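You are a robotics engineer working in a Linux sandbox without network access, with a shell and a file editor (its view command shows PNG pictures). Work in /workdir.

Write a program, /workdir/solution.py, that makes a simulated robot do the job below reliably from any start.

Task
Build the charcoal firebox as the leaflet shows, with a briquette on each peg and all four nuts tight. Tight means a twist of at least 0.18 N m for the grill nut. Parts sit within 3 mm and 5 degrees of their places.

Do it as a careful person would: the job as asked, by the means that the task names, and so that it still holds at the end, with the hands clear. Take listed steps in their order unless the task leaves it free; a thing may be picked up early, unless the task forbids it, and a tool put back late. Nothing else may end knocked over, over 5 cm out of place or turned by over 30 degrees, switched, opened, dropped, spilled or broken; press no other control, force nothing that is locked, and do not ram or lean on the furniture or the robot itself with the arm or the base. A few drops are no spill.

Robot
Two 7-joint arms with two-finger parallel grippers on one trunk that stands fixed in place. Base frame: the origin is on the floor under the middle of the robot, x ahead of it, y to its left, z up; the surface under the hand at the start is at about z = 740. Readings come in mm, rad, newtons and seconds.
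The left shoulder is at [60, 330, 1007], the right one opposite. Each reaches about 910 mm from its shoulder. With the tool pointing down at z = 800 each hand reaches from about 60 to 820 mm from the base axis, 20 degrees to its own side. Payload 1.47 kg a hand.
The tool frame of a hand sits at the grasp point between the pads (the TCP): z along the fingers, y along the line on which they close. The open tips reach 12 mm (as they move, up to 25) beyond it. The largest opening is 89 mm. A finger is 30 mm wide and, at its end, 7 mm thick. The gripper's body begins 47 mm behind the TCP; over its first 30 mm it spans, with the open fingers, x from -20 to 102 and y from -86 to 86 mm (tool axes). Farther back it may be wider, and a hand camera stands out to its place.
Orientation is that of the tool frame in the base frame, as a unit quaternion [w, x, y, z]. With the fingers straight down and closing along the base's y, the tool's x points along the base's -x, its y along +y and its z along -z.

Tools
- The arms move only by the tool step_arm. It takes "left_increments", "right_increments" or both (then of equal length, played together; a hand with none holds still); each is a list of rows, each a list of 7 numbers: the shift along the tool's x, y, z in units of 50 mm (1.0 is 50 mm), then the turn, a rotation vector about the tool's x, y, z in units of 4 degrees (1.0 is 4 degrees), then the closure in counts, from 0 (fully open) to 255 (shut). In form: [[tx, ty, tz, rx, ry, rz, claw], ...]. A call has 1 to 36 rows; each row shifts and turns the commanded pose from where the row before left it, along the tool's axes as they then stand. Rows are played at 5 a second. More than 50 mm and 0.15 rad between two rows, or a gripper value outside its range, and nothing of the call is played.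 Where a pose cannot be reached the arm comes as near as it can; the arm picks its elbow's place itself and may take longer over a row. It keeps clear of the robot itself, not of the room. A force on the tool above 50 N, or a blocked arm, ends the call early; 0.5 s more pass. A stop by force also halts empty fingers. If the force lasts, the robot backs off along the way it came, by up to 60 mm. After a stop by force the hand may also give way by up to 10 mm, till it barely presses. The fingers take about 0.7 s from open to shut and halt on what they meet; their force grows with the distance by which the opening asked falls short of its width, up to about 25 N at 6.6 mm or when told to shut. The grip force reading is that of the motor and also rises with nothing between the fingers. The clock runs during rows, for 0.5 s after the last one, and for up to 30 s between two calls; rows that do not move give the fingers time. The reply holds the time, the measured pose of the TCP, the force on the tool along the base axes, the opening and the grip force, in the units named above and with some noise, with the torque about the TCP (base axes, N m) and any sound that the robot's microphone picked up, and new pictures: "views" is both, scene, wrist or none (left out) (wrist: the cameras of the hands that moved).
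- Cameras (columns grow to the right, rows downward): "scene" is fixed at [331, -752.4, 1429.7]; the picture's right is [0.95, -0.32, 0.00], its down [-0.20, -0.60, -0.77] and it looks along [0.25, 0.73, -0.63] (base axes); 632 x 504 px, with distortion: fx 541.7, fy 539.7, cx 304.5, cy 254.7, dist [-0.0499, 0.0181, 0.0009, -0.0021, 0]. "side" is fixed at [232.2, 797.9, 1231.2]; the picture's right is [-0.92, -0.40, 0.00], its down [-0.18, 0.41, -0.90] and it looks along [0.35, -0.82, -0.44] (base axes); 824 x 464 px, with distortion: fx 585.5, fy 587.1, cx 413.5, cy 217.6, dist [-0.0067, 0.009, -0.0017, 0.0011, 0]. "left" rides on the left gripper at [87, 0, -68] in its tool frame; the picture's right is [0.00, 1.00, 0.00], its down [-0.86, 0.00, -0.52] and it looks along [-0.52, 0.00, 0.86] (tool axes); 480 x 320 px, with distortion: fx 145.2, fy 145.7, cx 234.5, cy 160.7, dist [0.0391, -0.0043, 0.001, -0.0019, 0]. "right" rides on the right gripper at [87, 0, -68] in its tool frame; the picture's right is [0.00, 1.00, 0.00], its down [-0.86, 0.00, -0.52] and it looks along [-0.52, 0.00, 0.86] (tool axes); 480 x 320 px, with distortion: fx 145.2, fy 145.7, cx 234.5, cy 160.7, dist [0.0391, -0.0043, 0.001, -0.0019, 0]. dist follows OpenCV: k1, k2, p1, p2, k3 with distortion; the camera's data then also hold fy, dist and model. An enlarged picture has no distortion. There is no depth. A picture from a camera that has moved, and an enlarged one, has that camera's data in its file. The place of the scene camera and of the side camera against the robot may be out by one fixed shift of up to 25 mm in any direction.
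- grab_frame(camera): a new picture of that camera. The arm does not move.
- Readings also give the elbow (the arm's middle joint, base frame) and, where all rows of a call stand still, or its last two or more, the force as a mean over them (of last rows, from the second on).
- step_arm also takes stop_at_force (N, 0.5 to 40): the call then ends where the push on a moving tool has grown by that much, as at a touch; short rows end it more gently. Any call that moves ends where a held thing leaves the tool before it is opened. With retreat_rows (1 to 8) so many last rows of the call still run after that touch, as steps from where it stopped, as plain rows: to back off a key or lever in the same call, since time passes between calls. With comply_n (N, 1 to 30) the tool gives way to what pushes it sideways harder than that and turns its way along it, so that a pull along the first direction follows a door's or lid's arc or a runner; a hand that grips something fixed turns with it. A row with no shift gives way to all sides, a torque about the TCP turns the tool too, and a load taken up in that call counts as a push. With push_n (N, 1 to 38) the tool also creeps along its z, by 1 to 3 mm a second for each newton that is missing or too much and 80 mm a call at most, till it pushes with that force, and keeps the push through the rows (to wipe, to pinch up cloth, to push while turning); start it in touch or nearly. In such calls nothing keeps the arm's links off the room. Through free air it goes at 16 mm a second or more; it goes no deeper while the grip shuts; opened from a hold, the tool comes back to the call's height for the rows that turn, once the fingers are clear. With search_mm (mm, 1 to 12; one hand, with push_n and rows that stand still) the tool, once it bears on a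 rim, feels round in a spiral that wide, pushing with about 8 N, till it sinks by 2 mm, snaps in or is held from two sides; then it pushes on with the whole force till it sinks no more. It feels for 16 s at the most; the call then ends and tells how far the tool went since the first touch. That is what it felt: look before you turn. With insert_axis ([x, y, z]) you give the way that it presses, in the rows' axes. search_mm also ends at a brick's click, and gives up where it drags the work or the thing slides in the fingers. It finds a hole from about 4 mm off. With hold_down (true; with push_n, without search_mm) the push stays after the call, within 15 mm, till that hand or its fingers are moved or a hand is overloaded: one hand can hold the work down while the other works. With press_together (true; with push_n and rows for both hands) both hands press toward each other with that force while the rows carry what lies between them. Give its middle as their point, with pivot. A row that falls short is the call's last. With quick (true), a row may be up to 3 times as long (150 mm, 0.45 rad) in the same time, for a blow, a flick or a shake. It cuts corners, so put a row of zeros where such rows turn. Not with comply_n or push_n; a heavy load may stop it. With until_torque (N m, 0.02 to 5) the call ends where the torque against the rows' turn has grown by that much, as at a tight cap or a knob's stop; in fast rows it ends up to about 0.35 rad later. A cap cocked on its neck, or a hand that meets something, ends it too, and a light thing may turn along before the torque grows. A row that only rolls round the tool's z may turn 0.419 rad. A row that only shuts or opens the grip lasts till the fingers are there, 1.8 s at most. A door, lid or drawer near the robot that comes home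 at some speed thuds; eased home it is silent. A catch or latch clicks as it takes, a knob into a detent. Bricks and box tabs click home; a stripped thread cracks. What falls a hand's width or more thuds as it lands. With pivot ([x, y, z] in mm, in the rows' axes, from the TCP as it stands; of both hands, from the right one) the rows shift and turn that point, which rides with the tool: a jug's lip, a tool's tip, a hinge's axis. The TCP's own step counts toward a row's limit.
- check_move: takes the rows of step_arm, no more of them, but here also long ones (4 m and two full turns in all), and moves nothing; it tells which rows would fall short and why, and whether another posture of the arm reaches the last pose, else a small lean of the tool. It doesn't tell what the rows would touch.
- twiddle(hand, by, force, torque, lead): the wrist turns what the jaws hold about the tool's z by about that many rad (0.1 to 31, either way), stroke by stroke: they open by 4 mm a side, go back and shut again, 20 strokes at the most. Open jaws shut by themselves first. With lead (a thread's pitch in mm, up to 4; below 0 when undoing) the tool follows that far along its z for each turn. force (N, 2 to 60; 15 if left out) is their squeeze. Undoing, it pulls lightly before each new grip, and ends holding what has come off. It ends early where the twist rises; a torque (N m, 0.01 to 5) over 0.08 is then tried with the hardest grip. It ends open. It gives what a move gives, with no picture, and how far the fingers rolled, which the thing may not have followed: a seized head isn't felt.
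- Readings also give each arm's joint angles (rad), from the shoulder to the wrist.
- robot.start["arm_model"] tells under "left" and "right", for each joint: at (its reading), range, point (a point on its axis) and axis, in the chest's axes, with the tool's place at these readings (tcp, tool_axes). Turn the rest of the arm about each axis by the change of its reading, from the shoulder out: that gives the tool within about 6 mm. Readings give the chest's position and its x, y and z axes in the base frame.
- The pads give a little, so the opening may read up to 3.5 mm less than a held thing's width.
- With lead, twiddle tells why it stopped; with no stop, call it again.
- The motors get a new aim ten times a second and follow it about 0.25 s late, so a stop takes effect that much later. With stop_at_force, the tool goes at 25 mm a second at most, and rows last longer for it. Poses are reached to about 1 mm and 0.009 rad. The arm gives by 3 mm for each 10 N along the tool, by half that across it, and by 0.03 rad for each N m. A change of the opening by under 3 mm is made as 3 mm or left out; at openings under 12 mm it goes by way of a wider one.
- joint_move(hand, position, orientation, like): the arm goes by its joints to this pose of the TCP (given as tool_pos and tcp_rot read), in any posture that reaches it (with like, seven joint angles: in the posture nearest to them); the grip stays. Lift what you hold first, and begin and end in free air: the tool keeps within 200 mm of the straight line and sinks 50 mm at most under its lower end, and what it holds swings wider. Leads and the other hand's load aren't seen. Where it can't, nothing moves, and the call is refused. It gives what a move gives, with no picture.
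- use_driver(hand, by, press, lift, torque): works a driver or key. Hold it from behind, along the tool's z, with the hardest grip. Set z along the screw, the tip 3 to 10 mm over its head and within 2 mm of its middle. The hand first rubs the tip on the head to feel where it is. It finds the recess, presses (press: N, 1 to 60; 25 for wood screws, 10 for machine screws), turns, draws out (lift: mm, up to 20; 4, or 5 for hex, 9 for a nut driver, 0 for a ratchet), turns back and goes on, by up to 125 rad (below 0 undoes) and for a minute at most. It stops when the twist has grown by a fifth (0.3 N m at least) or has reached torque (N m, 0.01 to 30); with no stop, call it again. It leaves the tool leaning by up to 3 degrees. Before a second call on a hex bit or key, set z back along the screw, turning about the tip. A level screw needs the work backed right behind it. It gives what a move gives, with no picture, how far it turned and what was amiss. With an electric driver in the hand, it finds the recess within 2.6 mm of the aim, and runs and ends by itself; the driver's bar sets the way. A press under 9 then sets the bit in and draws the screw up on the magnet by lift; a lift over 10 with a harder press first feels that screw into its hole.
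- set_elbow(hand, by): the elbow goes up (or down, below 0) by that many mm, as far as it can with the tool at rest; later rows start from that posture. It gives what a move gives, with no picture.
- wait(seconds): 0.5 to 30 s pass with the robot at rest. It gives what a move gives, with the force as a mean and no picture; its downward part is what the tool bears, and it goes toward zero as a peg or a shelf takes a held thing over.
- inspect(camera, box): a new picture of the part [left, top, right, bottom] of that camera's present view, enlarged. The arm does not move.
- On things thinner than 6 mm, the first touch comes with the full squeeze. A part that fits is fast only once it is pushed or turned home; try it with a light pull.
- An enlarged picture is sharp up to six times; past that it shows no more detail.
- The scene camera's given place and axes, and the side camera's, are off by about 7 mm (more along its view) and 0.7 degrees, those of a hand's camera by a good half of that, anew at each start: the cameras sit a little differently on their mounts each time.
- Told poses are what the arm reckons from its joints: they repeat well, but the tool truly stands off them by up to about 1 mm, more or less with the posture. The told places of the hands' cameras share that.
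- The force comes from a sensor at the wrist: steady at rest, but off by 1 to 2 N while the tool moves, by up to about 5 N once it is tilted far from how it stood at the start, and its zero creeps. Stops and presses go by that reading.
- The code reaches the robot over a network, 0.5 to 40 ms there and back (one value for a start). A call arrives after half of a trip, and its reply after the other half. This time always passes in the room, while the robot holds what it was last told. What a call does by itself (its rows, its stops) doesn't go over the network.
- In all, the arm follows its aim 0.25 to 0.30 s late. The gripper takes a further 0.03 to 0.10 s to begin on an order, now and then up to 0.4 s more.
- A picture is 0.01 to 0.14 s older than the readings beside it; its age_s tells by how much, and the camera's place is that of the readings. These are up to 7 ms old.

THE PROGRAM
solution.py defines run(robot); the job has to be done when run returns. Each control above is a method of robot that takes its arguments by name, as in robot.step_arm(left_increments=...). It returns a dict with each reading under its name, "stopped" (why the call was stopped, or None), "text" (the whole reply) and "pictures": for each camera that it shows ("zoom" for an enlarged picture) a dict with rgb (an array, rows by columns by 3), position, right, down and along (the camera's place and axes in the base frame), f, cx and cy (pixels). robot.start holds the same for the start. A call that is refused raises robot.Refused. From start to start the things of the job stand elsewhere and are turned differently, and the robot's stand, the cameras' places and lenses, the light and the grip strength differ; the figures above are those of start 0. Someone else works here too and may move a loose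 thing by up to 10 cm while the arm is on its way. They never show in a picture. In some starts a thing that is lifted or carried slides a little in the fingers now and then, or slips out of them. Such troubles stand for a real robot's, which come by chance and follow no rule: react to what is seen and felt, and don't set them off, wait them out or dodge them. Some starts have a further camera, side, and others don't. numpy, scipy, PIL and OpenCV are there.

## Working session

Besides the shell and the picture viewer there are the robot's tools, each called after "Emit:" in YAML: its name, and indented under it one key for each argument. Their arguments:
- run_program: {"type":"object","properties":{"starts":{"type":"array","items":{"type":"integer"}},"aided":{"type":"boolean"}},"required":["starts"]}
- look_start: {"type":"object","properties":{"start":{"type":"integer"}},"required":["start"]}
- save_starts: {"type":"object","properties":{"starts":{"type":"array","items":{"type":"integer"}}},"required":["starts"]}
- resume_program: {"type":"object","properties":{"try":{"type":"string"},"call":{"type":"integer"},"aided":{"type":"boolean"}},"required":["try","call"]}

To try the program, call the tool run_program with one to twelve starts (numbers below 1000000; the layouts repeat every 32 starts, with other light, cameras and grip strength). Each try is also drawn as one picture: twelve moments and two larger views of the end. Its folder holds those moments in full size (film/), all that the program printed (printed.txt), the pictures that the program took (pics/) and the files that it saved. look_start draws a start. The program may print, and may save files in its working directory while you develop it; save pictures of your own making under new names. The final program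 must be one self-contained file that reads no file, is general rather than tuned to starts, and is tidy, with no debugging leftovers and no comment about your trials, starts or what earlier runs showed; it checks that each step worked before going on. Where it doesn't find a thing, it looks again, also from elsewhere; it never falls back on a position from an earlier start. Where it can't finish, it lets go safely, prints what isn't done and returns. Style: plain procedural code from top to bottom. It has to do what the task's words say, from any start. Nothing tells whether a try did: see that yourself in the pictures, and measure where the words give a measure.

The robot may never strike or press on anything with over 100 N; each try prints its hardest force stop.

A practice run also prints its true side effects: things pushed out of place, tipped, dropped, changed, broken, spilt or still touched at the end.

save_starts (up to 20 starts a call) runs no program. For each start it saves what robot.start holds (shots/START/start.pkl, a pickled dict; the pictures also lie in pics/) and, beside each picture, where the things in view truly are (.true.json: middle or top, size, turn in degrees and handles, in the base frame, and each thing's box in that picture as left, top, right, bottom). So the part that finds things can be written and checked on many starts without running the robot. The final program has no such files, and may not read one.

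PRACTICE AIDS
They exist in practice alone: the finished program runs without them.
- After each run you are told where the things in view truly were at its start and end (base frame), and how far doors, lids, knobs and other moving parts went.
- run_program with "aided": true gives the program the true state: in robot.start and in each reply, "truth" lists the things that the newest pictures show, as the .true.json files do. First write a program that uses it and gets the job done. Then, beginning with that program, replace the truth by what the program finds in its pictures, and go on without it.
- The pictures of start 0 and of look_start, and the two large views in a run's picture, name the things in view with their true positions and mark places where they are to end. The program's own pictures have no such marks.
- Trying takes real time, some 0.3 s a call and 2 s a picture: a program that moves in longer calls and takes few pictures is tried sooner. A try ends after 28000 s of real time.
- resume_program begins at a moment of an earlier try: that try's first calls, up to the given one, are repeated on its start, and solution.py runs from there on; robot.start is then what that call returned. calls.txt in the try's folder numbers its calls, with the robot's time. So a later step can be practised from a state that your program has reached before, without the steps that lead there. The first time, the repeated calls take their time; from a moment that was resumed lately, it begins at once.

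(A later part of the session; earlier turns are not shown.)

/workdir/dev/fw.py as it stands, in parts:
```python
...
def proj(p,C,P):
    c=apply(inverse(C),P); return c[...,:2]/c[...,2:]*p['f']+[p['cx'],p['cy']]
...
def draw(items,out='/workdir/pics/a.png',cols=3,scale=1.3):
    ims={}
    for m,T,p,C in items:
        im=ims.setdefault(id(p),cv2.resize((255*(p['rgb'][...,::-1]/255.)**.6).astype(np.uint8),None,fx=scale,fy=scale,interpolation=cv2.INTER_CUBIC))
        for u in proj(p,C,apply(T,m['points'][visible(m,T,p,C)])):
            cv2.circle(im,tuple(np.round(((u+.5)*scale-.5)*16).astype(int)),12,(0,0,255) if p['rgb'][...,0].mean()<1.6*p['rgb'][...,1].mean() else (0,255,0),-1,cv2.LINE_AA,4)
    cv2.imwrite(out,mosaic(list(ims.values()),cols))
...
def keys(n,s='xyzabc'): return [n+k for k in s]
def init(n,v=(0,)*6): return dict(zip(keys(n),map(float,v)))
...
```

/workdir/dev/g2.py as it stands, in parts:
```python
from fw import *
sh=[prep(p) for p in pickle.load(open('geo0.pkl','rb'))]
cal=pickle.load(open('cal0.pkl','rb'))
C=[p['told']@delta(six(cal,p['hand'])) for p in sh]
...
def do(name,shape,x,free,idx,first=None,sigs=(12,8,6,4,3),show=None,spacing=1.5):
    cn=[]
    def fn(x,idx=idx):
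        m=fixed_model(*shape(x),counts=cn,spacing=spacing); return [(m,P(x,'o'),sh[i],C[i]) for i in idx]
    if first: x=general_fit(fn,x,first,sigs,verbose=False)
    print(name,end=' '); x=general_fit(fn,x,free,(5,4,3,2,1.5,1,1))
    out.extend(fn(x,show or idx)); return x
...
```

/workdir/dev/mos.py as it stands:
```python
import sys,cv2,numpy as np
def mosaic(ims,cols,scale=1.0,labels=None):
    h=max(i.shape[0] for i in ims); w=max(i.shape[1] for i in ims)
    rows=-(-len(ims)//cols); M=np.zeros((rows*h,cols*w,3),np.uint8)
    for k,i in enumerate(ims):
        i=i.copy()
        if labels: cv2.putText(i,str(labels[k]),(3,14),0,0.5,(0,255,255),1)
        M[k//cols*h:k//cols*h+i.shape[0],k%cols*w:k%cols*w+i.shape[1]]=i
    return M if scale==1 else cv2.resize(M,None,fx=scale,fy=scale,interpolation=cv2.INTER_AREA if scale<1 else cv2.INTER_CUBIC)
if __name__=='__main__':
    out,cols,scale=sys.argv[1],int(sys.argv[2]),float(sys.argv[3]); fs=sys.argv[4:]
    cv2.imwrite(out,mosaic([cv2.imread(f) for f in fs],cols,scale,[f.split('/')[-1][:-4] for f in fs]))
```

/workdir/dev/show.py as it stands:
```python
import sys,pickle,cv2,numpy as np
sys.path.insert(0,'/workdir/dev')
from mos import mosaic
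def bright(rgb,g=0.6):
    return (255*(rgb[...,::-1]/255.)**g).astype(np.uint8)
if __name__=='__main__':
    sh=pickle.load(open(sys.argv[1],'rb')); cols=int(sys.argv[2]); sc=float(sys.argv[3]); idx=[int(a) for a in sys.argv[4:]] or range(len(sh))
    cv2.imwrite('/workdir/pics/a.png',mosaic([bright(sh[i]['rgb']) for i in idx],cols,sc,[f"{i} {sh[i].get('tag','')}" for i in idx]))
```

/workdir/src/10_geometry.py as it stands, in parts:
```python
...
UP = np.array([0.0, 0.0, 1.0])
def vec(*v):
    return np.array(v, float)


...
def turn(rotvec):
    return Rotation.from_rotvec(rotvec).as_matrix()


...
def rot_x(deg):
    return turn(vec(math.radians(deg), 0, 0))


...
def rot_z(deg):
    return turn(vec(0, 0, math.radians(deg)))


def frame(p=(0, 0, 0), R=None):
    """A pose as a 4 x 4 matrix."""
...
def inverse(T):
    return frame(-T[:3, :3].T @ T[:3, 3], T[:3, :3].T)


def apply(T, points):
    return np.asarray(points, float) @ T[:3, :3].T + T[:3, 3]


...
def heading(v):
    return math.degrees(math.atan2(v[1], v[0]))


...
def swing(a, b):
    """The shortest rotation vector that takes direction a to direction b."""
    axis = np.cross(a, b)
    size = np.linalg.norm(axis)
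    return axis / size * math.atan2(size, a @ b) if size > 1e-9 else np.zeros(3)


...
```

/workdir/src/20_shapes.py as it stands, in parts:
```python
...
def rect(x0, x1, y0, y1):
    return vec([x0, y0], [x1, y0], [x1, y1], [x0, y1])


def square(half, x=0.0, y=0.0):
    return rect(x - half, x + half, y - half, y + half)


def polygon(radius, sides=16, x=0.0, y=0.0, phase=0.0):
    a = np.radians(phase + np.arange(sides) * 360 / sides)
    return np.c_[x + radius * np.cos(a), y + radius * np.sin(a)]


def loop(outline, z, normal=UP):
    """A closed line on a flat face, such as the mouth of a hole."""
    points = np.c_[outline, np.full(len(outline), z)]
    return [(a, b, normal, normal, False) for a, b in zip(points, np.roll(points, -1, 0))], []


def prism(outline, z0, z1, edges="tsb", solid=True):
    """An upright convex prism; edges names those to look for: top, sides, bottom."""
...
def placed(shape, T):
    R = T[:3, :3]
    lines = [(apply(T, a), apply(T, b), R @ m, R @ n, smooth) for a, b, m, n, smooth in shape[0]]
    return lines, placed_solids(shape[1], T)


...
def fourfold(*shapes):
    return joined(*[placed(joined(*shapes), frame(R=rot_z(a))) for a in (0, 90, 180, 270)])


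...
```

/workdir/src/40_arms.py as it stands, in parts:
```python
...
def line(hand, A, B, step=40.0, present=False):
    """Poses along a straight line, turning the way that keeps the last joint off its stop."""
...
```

Emit:
run_program:
  starts: [34,36,39,43]

```text
start 34: the program ran to its end; ended at 10 s after 9 calls; force stops 0; side effects: none; picture: runs/008_start34/film.png
truly, at the start (base frame, mm): cast iron hearth middle [646.0, 56.0, 755.0], turned 93.0 degrees; corner post middle [583.0, 210.0, 810.0], turned -88.0 degrees; corner post middle [644.0, 213.0, 810.0], turned -88.0 degrees; corner post middle [706.0, 215.0, 810.0], turned -88.0 degrees; corner post middle [768.0, 217.0, 810.0], turned -88.0 degrees; side panel middle [669.0, 364.0, 792.0], turned -88.0 degrees; side panel middle [717.0, 365.0, 792.0], turned -88.0 degrees; side panel middle [765.0, 367.0, 792.0], turned -88.0 degrees; front panel middle [618.0, 362.0, 792.0], turned -88.0 degrees; draft slide middle [604.0, 473.0, 747.0], turned -147.0 degrees; ash pan middle [476.0, -82.0, 756.0], turned -39.0 degrees; fire grate middle [532.0, -225.0, 766.0], turned -88.0 degrees; hex briquette middle [610.0, -315.0, 768.0], turned 24.0 degrees; hex briquette middle [649.0, -244.0, 768.0], turned 81.0 degrees; hex briquette middle [529.0, -303.0, 768.0], turned -97.0 degrees; hex briquette middle [765.0, -296.0, 768.0], turned -177.0 degrees
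truly, at the end (base frame, mm): cast iron hearth middle [646.0, 56.0, 755.0], turned 93.0 degrees; corner post middle [583.0, 210.0, 810.0], turned -88.0 degrees; corner post middle [644.0, 213.0, 810.0], turned -88.0 degrees; corner post middle [706.0, 215.0, 810.0], turned -88.0 degrees; corner post middle [768.0, 217.0, 810.0], turned -88.0 degrees; side panel middle [669.0, 364.0, 792.0], turned -88.0 degrees; side panel middle [717.0, 365.0, 792.0], turned -88.0 degrees; side panel middle [765.0, 367.0, 792.0], turned -88.0 degrees; front panel middle [618.0, 362.0, 792.0], turned -88.0 degrees; draft slide middle [604.0, 473.0, 747.0], turned -147.0 degrees; ash pan middle [476.0, -82.0, 756.0], turned -39.0 degrees; fire grate middle [532.0, -225.0, 766.0], turned -88.0 degrees; hex briquette middle [610.0, -315.0, 768.0], turned 24.0 degrees; hex briquette middle [649.0, -244.0, 768.0], turned 81.0 degrees; hex briquette middle [529.0, -303.0, 768.0], turned -97.0 degrees; hex briquette middle [765.0, -296.0, 768.0], turned -177.0 degrees
None 5.6 [array([0.8, 0.2]), array([0.2, 0.1])]
None 8.1 [array([0.7, 0.3]), array([0.6, 0.2])]
None 10.0 [array([0.9, 0.3]), array([0.5, 0.4])]

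start 36: the program ran to its end; ended at 10 s after 9 calls; force stops 0; side effects: none; picture: runs/008_start36/film.png
truly, at the start (base frame, mm): cast iron hearth middle [594.0, -30.0, 755.0], turned -94.0 degrees; corner post middle [580.0, 105.0, 810.0], turned -90.0 degrees; corner post middle [642.0, 105.0, 810.0], turned -90.0 degrees; corner post middle [704.0, 105.0, 810.0], turned -90.0 degrees; corner post middle [766.0, 105.0, 810.0], turned -90.0 degrees; side panel middle [672.0, 255.0, 792.0], turned -90.0 degrees; side panel middle [720.0, 255.0, 792.0], turned -90.0 degrees; side panel middle [768.0, 255.0, 792.0], turned -90.0 degrees; front panel middle [621.0, 255.0, 792.0], turned -90.0 degrees; draft slide middle [545.0, 206.0, 752.0], turned 79.0 degrees; ash pan middle [483.0, -190.0, 756.0], turned -8.0 degrees; fire grate middle [525.0, -318.0, 766.0], turned -87.0 degrees; hex briquette middle [654.0, -345.0, 768.0], turned -27.0 degrees; hex briquette middle [606.0, -467.0, 756.0], turned 170.0 degrees; hex briquette middle [782.0, -474.0, 760.0], turned 0.0 degrees; hex briquette middle [737.0, -376.0, 768.0], turned -147.0 degrees
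truly, at the end (base frame, mm): cast iron hearth middle [594.0, -30.0, 755.0], turned -94.0 degrees; corner post middle [580.0, 105.0, 810.0], turned -90.0 degrees; corner post middle [642.0, 105.0, 810.0], turned -90.0 degrees; corner post middle [704.0, 105.0, 810.0], turned -90.0 degrees; corner post middle [766.0, 105.0, 810.0], turned -90.0 degrees; side panel middle [672.0, 255.0, 792.0], turned -90.0 degrees; side panel middle [720.0, 255.0, 792.0], turned -90.0 degrees; side panel middle [768.0, 255.0, 792.0], turned -90.0 degrees; front panel middle [621.0, 255.0, 792.0], turned -90.0 degrees; draft slide middle [545.0, 206.0, 752.0], turned 79.0 degrees; ash pan middle [483.0, -190.0, 756.0], turned -8.0 degrees; fire grate middle [525.0, -318.0, 766.0], turned -87.0 degrees; hex briquette middle [654.0, -345.0, 768.0], turned -27.0 degrees; hex briquette middle [606.0, -467.0, 756.0], turned 170.0 degrees; hex briquette middle [782.0, -474.0, 760.0], turned 0.0 degrees; hex briquette middle [737.0, -376.0, 768.0], turned -147.0 degrees
None 5.6 [array([0.3, 0.2]), array([0.3, 0.3])]
None 8.1 [array([0.8, 0.4]), array([2. , 0.3])]
None 10.0 [array([0.8, 0.2]), array([1. , 0.3])]

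start 39: the program ran to its end; ended at 10 s after 9 calls; force stops 0; side effects: none; picture: runs/008_start39/film.png
truly, at the start (base frame, mm): cast iron hearth middle [683.0, -27.0, 755.0], turned -167.0 degrees; corner post middle [630.0, 105.0, 810.0], turned -90.0 degrees; corner post middle [692.0, 105.0, 810.0], turned -90.0 degrees; corner post middle [754.0, 105.0, 810.0], turned -90.0 degrees; corner post middle [816.0, 105.0, 810.0], turned -90.0 degrees; side panel middle [722.0, 255.0, 792.0], turned -90.0 degrees; side panel middle [770.0, 255.0, 792.0], turned -90.0 degrees; side panel middle [818.0, 255.0, 792.0], turned -90.0 degrees; front panel middle [671.0, 255.0, 792.0], turned -90.0 degrees; draft slide middle [613.0, 286.0, 757.0], turned -98.0 degrees; ash pan middle [587.0, -205.0, 756.0], turned -90.0 degrees; fire grate middle [544.0, -320.0, 763.0], turned 179.0 degrees; hex briquette middle [582.0, -435.0, 768.0], turned 2.0 degrees; hex briquette middle [766.0, -364.0, 768.0], turned 30.0 degrees; hex briquette middle [754.0, -433.0, 768.0], turned 147.0 degrees; hex briquette middle [822.0, -467.0, 763.0], turned -138.0 degrees
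truly, at the end (base frame, mm): cast iron hearth middle [683.0, -27.0, 755.0], turned -167.0 degrees; corner post middle [630.0, 105.0, 810.0], turned -90.0 degrees; corner post middle [692.0, 105.0, 810.0], turned -90.0 degrees; corner post middle [754.0, 105.0, 810.0], turned -90.0 degrees; corner post middle [816.0, 105.0, 810.0], turned -90.0 degrees; side panel middle [722.0, 255.0, 792.0], turned -90.0 degrees; side panel middle [770.0, 255.0, 792.0], turned -90.0 degrees; side panel middle [818.0, 255.0, 792.0], turned -90.0 degrees; front panel middle [671.0, 255.0, 792.0], turned -90.0 degrees; draft slide middle [613.0, 286.0, 757.0], turned -98.0 degrees; ash pan middle [587.0, -205.0, 756.0], turned -90.0 degrees; fire grate middle [544.0, -320.0, 763.0], turned 179.0 degrees; hex briquette middle [582.0, -435.0, 768.0], turned 2.0 degrees; hex briquette middle [766.0, -364.0, 768.0], turned 30.0 degrees; hex briquette middle [754.0, -433.0, 768.0], turned 147.0 degrees; hex briquette middle [822.0, -467.0, 763.0], turned -138.0 degrees
None 5.6 [array([0.8, 0.3]), array([0.4, 0.1])]
None 7.9 [array([1.5, 0.2]), array([1.2, 0.1])]
None 9.7 [array([0.3, 0.2]), array([0.8, 0.1])]

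start 43: the program ran to its end; ended at 10 s after 9 calls; force stops 0; side effects: none; picture: runs/008_start43/film.png
truly, at the start (base frame, mm): cast iron hearth middle [582.0, 184.0, 755.0], turned -91.0 degrees; corner post middle [580.0, 305.0, 810.0], turned -90.0 degrees; corner post middle [642.0, 305.0, 810.0], turned -90.0 degrees; corner post middle [704.0, 305.0, 810.0], turned -90.0 degrees; corner post middle [766.0, 305.0, 810.0], turned -90.0 degrees; side panel middle [671.0, 455.0, 792.0], turned -90.0 degrees; side panel middle [719.0, 455.0, 792.0], turned -90.0 degrees; side panel middle [767.0, 455.0, 792.0], turned -90.0 degrees; front panel middle [621.0, 455.0, 792.0], turned -90.0 degrees; draft slide middle [592.0, 603.0, 744.0], turned -43.0 degrees; ash pan middle [494.0, 4.0, 756.0], turned 70.0 degrees; fire grate middle [537.0, -126.0, 766.0], turned -90.0 degrees; hex briquette middle [473.0, -227.0, 765.0], turned 52.0 degrees; hex briquette middle [672.0, -277.0, 760.0], turned 177.0 degrees; hex briquette middle [805.0, -171.0, 764.0], turned 96.0 degrees; hex briquette middle [596.0, -227.0, 768.0], turned 43.0 degrees
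truly, at the end (base frame, mm): cast iron hearth middle [582.0, 184.0, 755.0], turned -91.0 degrees; corner post middle [580.0, 305.0, 810.0], turned -90.0 degrees; corner post middle [642.0, 305.0, 810.0], turned -90.0 degrees; corner post middle [704.0, 305.0, 810.0], turned -90.0 degrees; corner post middle [766.0, 305.0, 810.0], turned -90.0 degrees; side panel middle [671.0, 455.0, 792.0], turned -90.0 degrees; side panel middle [719.0, 455.0, 792.0], turned -90.0 degrees; side panel middle [767.0, 455.0, 792.0], turned -90.0 degrees; front panel middle [621.0, 455.0, 792.0], turned -90.0 degrees; draft slide middle [592.0, 603.0, 744.0], turned -43.0 degrees; ash pan middle [494.0, 4.0, 756.0], turned 70.0 degrees; fire grate middle [537.0, -126.0, 766.0], turned -90.0 degrees; hex briquette middle [473.0, -227.0, 765.0], turned 52.0 degrees; hex briquette middle [672.0, -277.0, 760.0], turned 177.0 degrees; hex briquette middle [805.0, -171.0, 764.0], turned 96.0 degrees; hex briquette middle [596.0, -227.0, 768.0], turned 43.0 degrees
None 5.6 [array([1.1, 0.1]), array([0.5, 0.2])]
None 8.0 [array([0.7, 0.1]), array([1.5, 0.1])]
None 9.7 [array([1. , 0.2]), array([0.7, 0. ])]
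```

```bash
cd /workdir; d=$(ls -d runs/*start34 | tail -1); python3 dev/show.py $d/survey.pkl 3 1; cp pics/a.png pics/b.png;  d=$(ls -d runs/*start43 | tail -1); python3 dev/show.py $d/survey.pkl 3 1; python3 dev/mos.py pics/a.png 1 1 pics/a.png pics/b.png
```

```text
(no output)
```

View /workdir/pics/a.png

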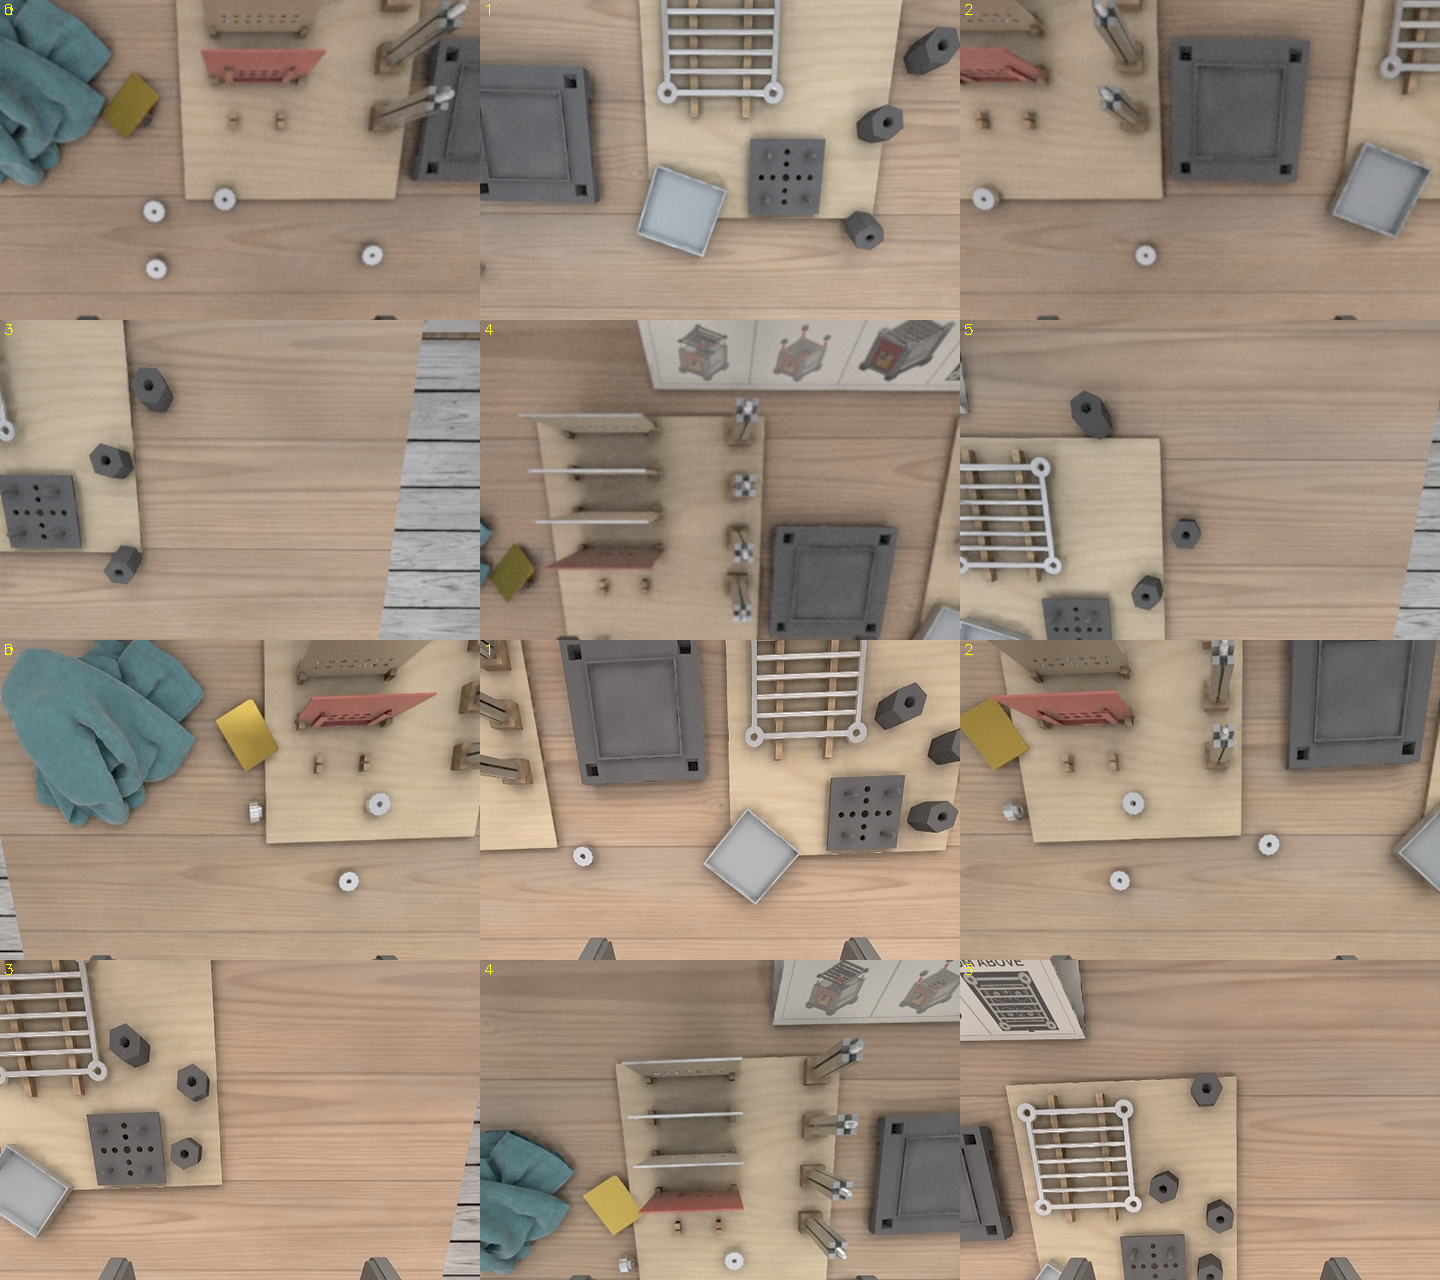

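```bash
cd /workdir; cd dev; cat > c1.py <<'E'
from fw import *
def dproj(p,P):
    c=(P-p['position'])@np.c_[p['right'],p['down'],p['along']]; x,y=c[...,0]/c[...,2],c[...,1]/c[...,2]; k=p['dist']; r=x*x+y*y; s=1+k[0]*r+k[1]*r*r
    return np.stack([x*s*p['f']+p['cx'],y*s*p['fy']+p['cy']],-1)
for s in range(32):
    d=pickle.load(open(f'../shots/{s}/start.pkl','rb')); T={}
    for f in glob.glob(f'../shots/{s}/pics/*.true.json'):
        for t in json.load(open(f))['things']: T[t['name']]=t
    p=d['pictures']['right']; L=np.log(cv2.blur(p['rgb'].astype(np.float32),(3,3))+4)
    def col(P):
        u=np.round(dproj(p,np.array(P,float).reshape(-1,3))).astype(int); c=np.median(L[u[:,1].clip(0,319),u[:,0].clip(0,479)],0); return np.array([c[1],c[0]-c[2],c[0]-c[1]])
    tab=col([(x,y,740) for x in range(300,440,10) for y in range(-400,200,20)])
    y0=T['front panel']['centre'][1]; x0=T['front panel']['centre'][0]
    o=[tab]+[col(T[n]['centre'])-tab for n in ('cast iron hearth','ash pan','draft slide')]+[col([(x0+x,y0-y,748) for x in (-90,-80,-70) for y in (60,80,100)])-tab]
    if s%2==0: print(s,*[' '.join('%5.2f'%v for v in a)+' |' for a in o])
E
python3 c1.py
```

```text
0  4.71  0.46  0.23 | -0.55 -0.46 -0.21 |  0.02 -0.49 -0.26 | -0.65  0.71  0.11 |  0.33 -0.04 -0.07 |
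2  4.62  0.31  0.12 | -0.67 -0.47 -0.22 | -0.10 -0.51 -0.28 | -0.40  0.95  0.06 |  0.19 -0.03 -0.06 |
4  4.75  0.52  0.24 | -0.57 -0.46 -0.22 |  0.39 -0.51 -0.26 | -0.29  0.81  0.04 | -0.07 -0.07 -0.07 |
6  4.86  0.41  0.19 | -0.47 -0.47 -0.22 |  0.39 -0.51 -0.25 | -0.93  0.25  0.03 |  0.27 -0.07 -0.08 |
8  4.78  0.49  0.24 | -0.66 -0.47 -0.21 |  0.24 -0.51 -0.27 | -0.01  0.62  0.01 |  0.11 -0.06 -0.06 |
10  4.72  0.46  0.22 | -0.55 -0.47 -0.22 |  0.00 -0.50 -0.26 | -0.39  0.49 -0.02 |  0.33 -0.07 -0.08 |
12  4.78  0.48  0.19 | -0.49 -0.46 -0.22 |  0.40 -0.51 -0.26 | -0.38  0.47  0.03 |  0.27 -0.06 -0.08 |
14  4.57  0.42  0.21 | -0.59 -0.46 -0.21 | -0.06 -0.48 -0.26 | -0.73  1.03  0.18 |  0.32 -0.04 -0.06 |
16  4.88  0.35  0.16 | -0.55 -0.44 -0.20 |  0.36 -0.50 -0.25 | -0.06  0.86  0.04 |  0.17 -0.04 -0.06 |
18  4.80  0.43  0.20 | -0.59 -0.47 -0.22 |  0.30 -0.50 -0.26 | -0.18 -0.08 -0.03 |  0.18 -0.07 -0.07 |
20  4.28  0.47  0.23 | -0.55 -0.46 -0.21 | -0.03 -0.50 -0.28 |  0.27  0.86  0.03 |  0.36 -0.05 -0.08 |
22  4.94  0.39  0.20 | -0.47 -0.42 -0.20 |  0.39 -0.49 -0.24 |  0.08 -0.07 -0.03 |  0.27 -0.05 -0.07 |
24  4.88  0.28  0.10 | -0.52 -0.46 -0.21 |  0.33 -0.50 -0.25 |  0.44  0.71  0.00 |  0.12 -0.05 -0.06 |
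26  4.46  0.44  0.21 | -0.59 -0.48 -0.20 | -0.04 -0.52 -0.28 | -0.57  0.49  0.10 |  0.25 -0.05 -0.08 |
28  4.90  0.42  0.20 | -0.60 -0.43 -0.20 | -0.15 -0.47 -0.26 | -0.59 -0.24 -0.11 |  0.15 -0.04 -0.07 |
30  4.90  0.53  0.24 | -0.63 -0.45 -0.20 |  0.20 -0.50 -0.25 | -1.02 -0.21 -0.10 |  0.15 -0.05 -0.06 |
```

```bash
cd /workdir/dev; sed -n '1,12p' g2.py | sed "s#pickle.load(open('geo0.pkl','rb'))#pickle.load(open('geo0.pkl','rb'))+pickle.load(open('geo1.pkl','rb'))+pickle.load(open('grip0.pkl','rb'))#" > g5.py; cat >> g5.py <<'E'
def Tl(i): return frame(*sh[i]['tool'])
def ini(T):
    z=T[:3,2]; s=swing(UP,z); Y=turn(-s)@T[:3,:3]; return init('o',(*T[:3,3],*np.degrees(s[:2]),heading(Y[:,0])))
do('hearth',lambda x:[prism(square(75),x['b'],26),fourfold(prism(rect(x['f'],75,x['f'],75),3,x['b'],'s'))],{**init('o',(637.7,13.8,739.7,0,0,-2)),'b':15,'f':47},['b','f'],(6,7,8,10,40,41),['b','f'],show=(41,))
nut=lambda x:[prism(polygon(x['r'],24),x['k'],12),prism(polygon(x['c'],16),0,x['k'],'sb'),loop(polygon(x['i']),0,-UP)]
do('nut',nut,{**ini(frame((430,0,1000),rot_x(-50))@frame((0,0,-26.7))),'r':12.8,'k':3,'c':8,'i':4},keys('o','xyzab')+['k','c','i'],(53,),keys('o','xz'),sigs=(40,30,20,15,10,6))
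def panel(x):
    r=[placed(prism(vec([-54,0],[54,0],[55.5,1.5],[55.5,88],[-55.5,88],[-55.5,1.5]),-1,1),frame(R=rot_x(90)))]
    for i in range(-3,4):
        for z in (x['h0'],x['h1']): r.append(placed(loop(polygon(x['hr'],12,i*x['hs'],z),1),frame(R=rot_x(90))))
    return r
for b in (2,-2): do('panel',panel,{**init('o',(720-b*.77,305,748,0,b,-90)),'h0':18,'h1':30,'hr':3.5,'hs':13},keys('o')+['h0','h1','hr','hs'],(18,19),keys('o','xyzbc'),show=(18,))
def rack(x): return [prism(rect(*sorted((s*x['a'],s*x['b'])),*sorted((t*x['i'],t*x['o']))),0,x['h']) for s in(-1,1) for t in (-1,1)]
do('rack',rack,{**init('o',(577,305,748,0,0,-90)),'a':24,'b':31,'i':1.3,'o':8.5,'h':14},keys('o','xyc')+['a','b','i','o','h'],(13,15,16,17),keys('o','xyc')+['h'],show=(15,))
do('holder',lambda x:[prism(square(x['a']),0,x['h'])],{**init('o',(580,155,748,0,0,0)),'a':14,'h':16},keys('o','xyc')+['a','h'],(9,11,42),['a','h'],show=(9,))
draw(out,cols=3,scale=1)
a=cv2.imread('/workdir/pics/a.png')
# gripper outline on a grid in its own plane
ims=[]
for i,yaw,ax in ((65,90,1),(65+5,90,1),(65+7,180,0),(65+9,180,0)):
    T=frame((520,0,900),rot_z(yaw)@np.diag([-1.,1,-1])); u,v=np.meshgrid(np.arange(-120,120,.5),np.arange(-170,40,.5))
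    Pt=np.zeros(u.shape+(3,)); Pt[...,ax]=u; Pt[...,2]=v; Pt[...,1-ax]=(16 if ax else 0)*np.sign(apply(inverse(T),C[i][:3,3])[1-ax])
    q=proj(sh[i],C[i],apply(T,Pt)).astype(np.float32); im=cv2.remap((255*(sh[i]['rgb'][...,::-1]/255.)**.6).astype(np.uint8),q[...,0],q[...,1],cv2.INTER_LINEAR)
    for k in range(-120,120,20): cv2.line(im,((k+120)*2,0),((k+120)*2,420),(0,255,0) if k else (0,0,255),1); cv2.putText(im,str(k),((k+120)*2,415),0,.35,(0,0,255))
    for k in range(-160,40,20): cv2.line(im,(0,(k+170)*2),(480,(k+170)*2),(0,255,0) if k else (0,0,255),1); cv2.putText(im,str(k),(0,(k+170)*2),0,.35,(0,0,255))
    ims.append(im)
cv2.imwrite('/workdir/pics/a.png',mosaic([a,mosaic(ims,4)],1)[:1060])
E
python3 g5.py
```

```text
hearth rms px 0.40 n 2455 w 0.42 b=17.52 f=44.54
nut rms px 0.35 n 134 w 0.44 ox=430.93 oy=-21.75(0.5) oz=983.98 oa=-48.30(0.6) ob=-1.06(0.5) k=4.10 c=8.18 i=4.25
panel rms px 0.27 n 907 w 0.67 ox=720.11 oy=305.28 oz=747.17 oa=-0.14 ob=-1.64 oc=-89.97 h0=21.44(0.3) h1=27.43(0.3) hr=0.22 hs=12.28
panel rms px 0.26 n 907 w 0.67 ox=720.10 oy=305.27 oz=747.17 oa=-0.15 ob=-1.64 oc=-89.97 h0=21.37(0.3) h1=27.42 hr=0.07 hs=12.18
rack rms px 0.34 n 718 w 0.54 ox=576.56 oy=305.61 oc=-90.05 a=23.54 b=30.26 i=1.49 o=8.91 h=15.45
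holder rms px 0.27 n 340 w 0.56 ox=579.74 oy=155.95 oc=-0.01 a=13.99 h=15.75
```

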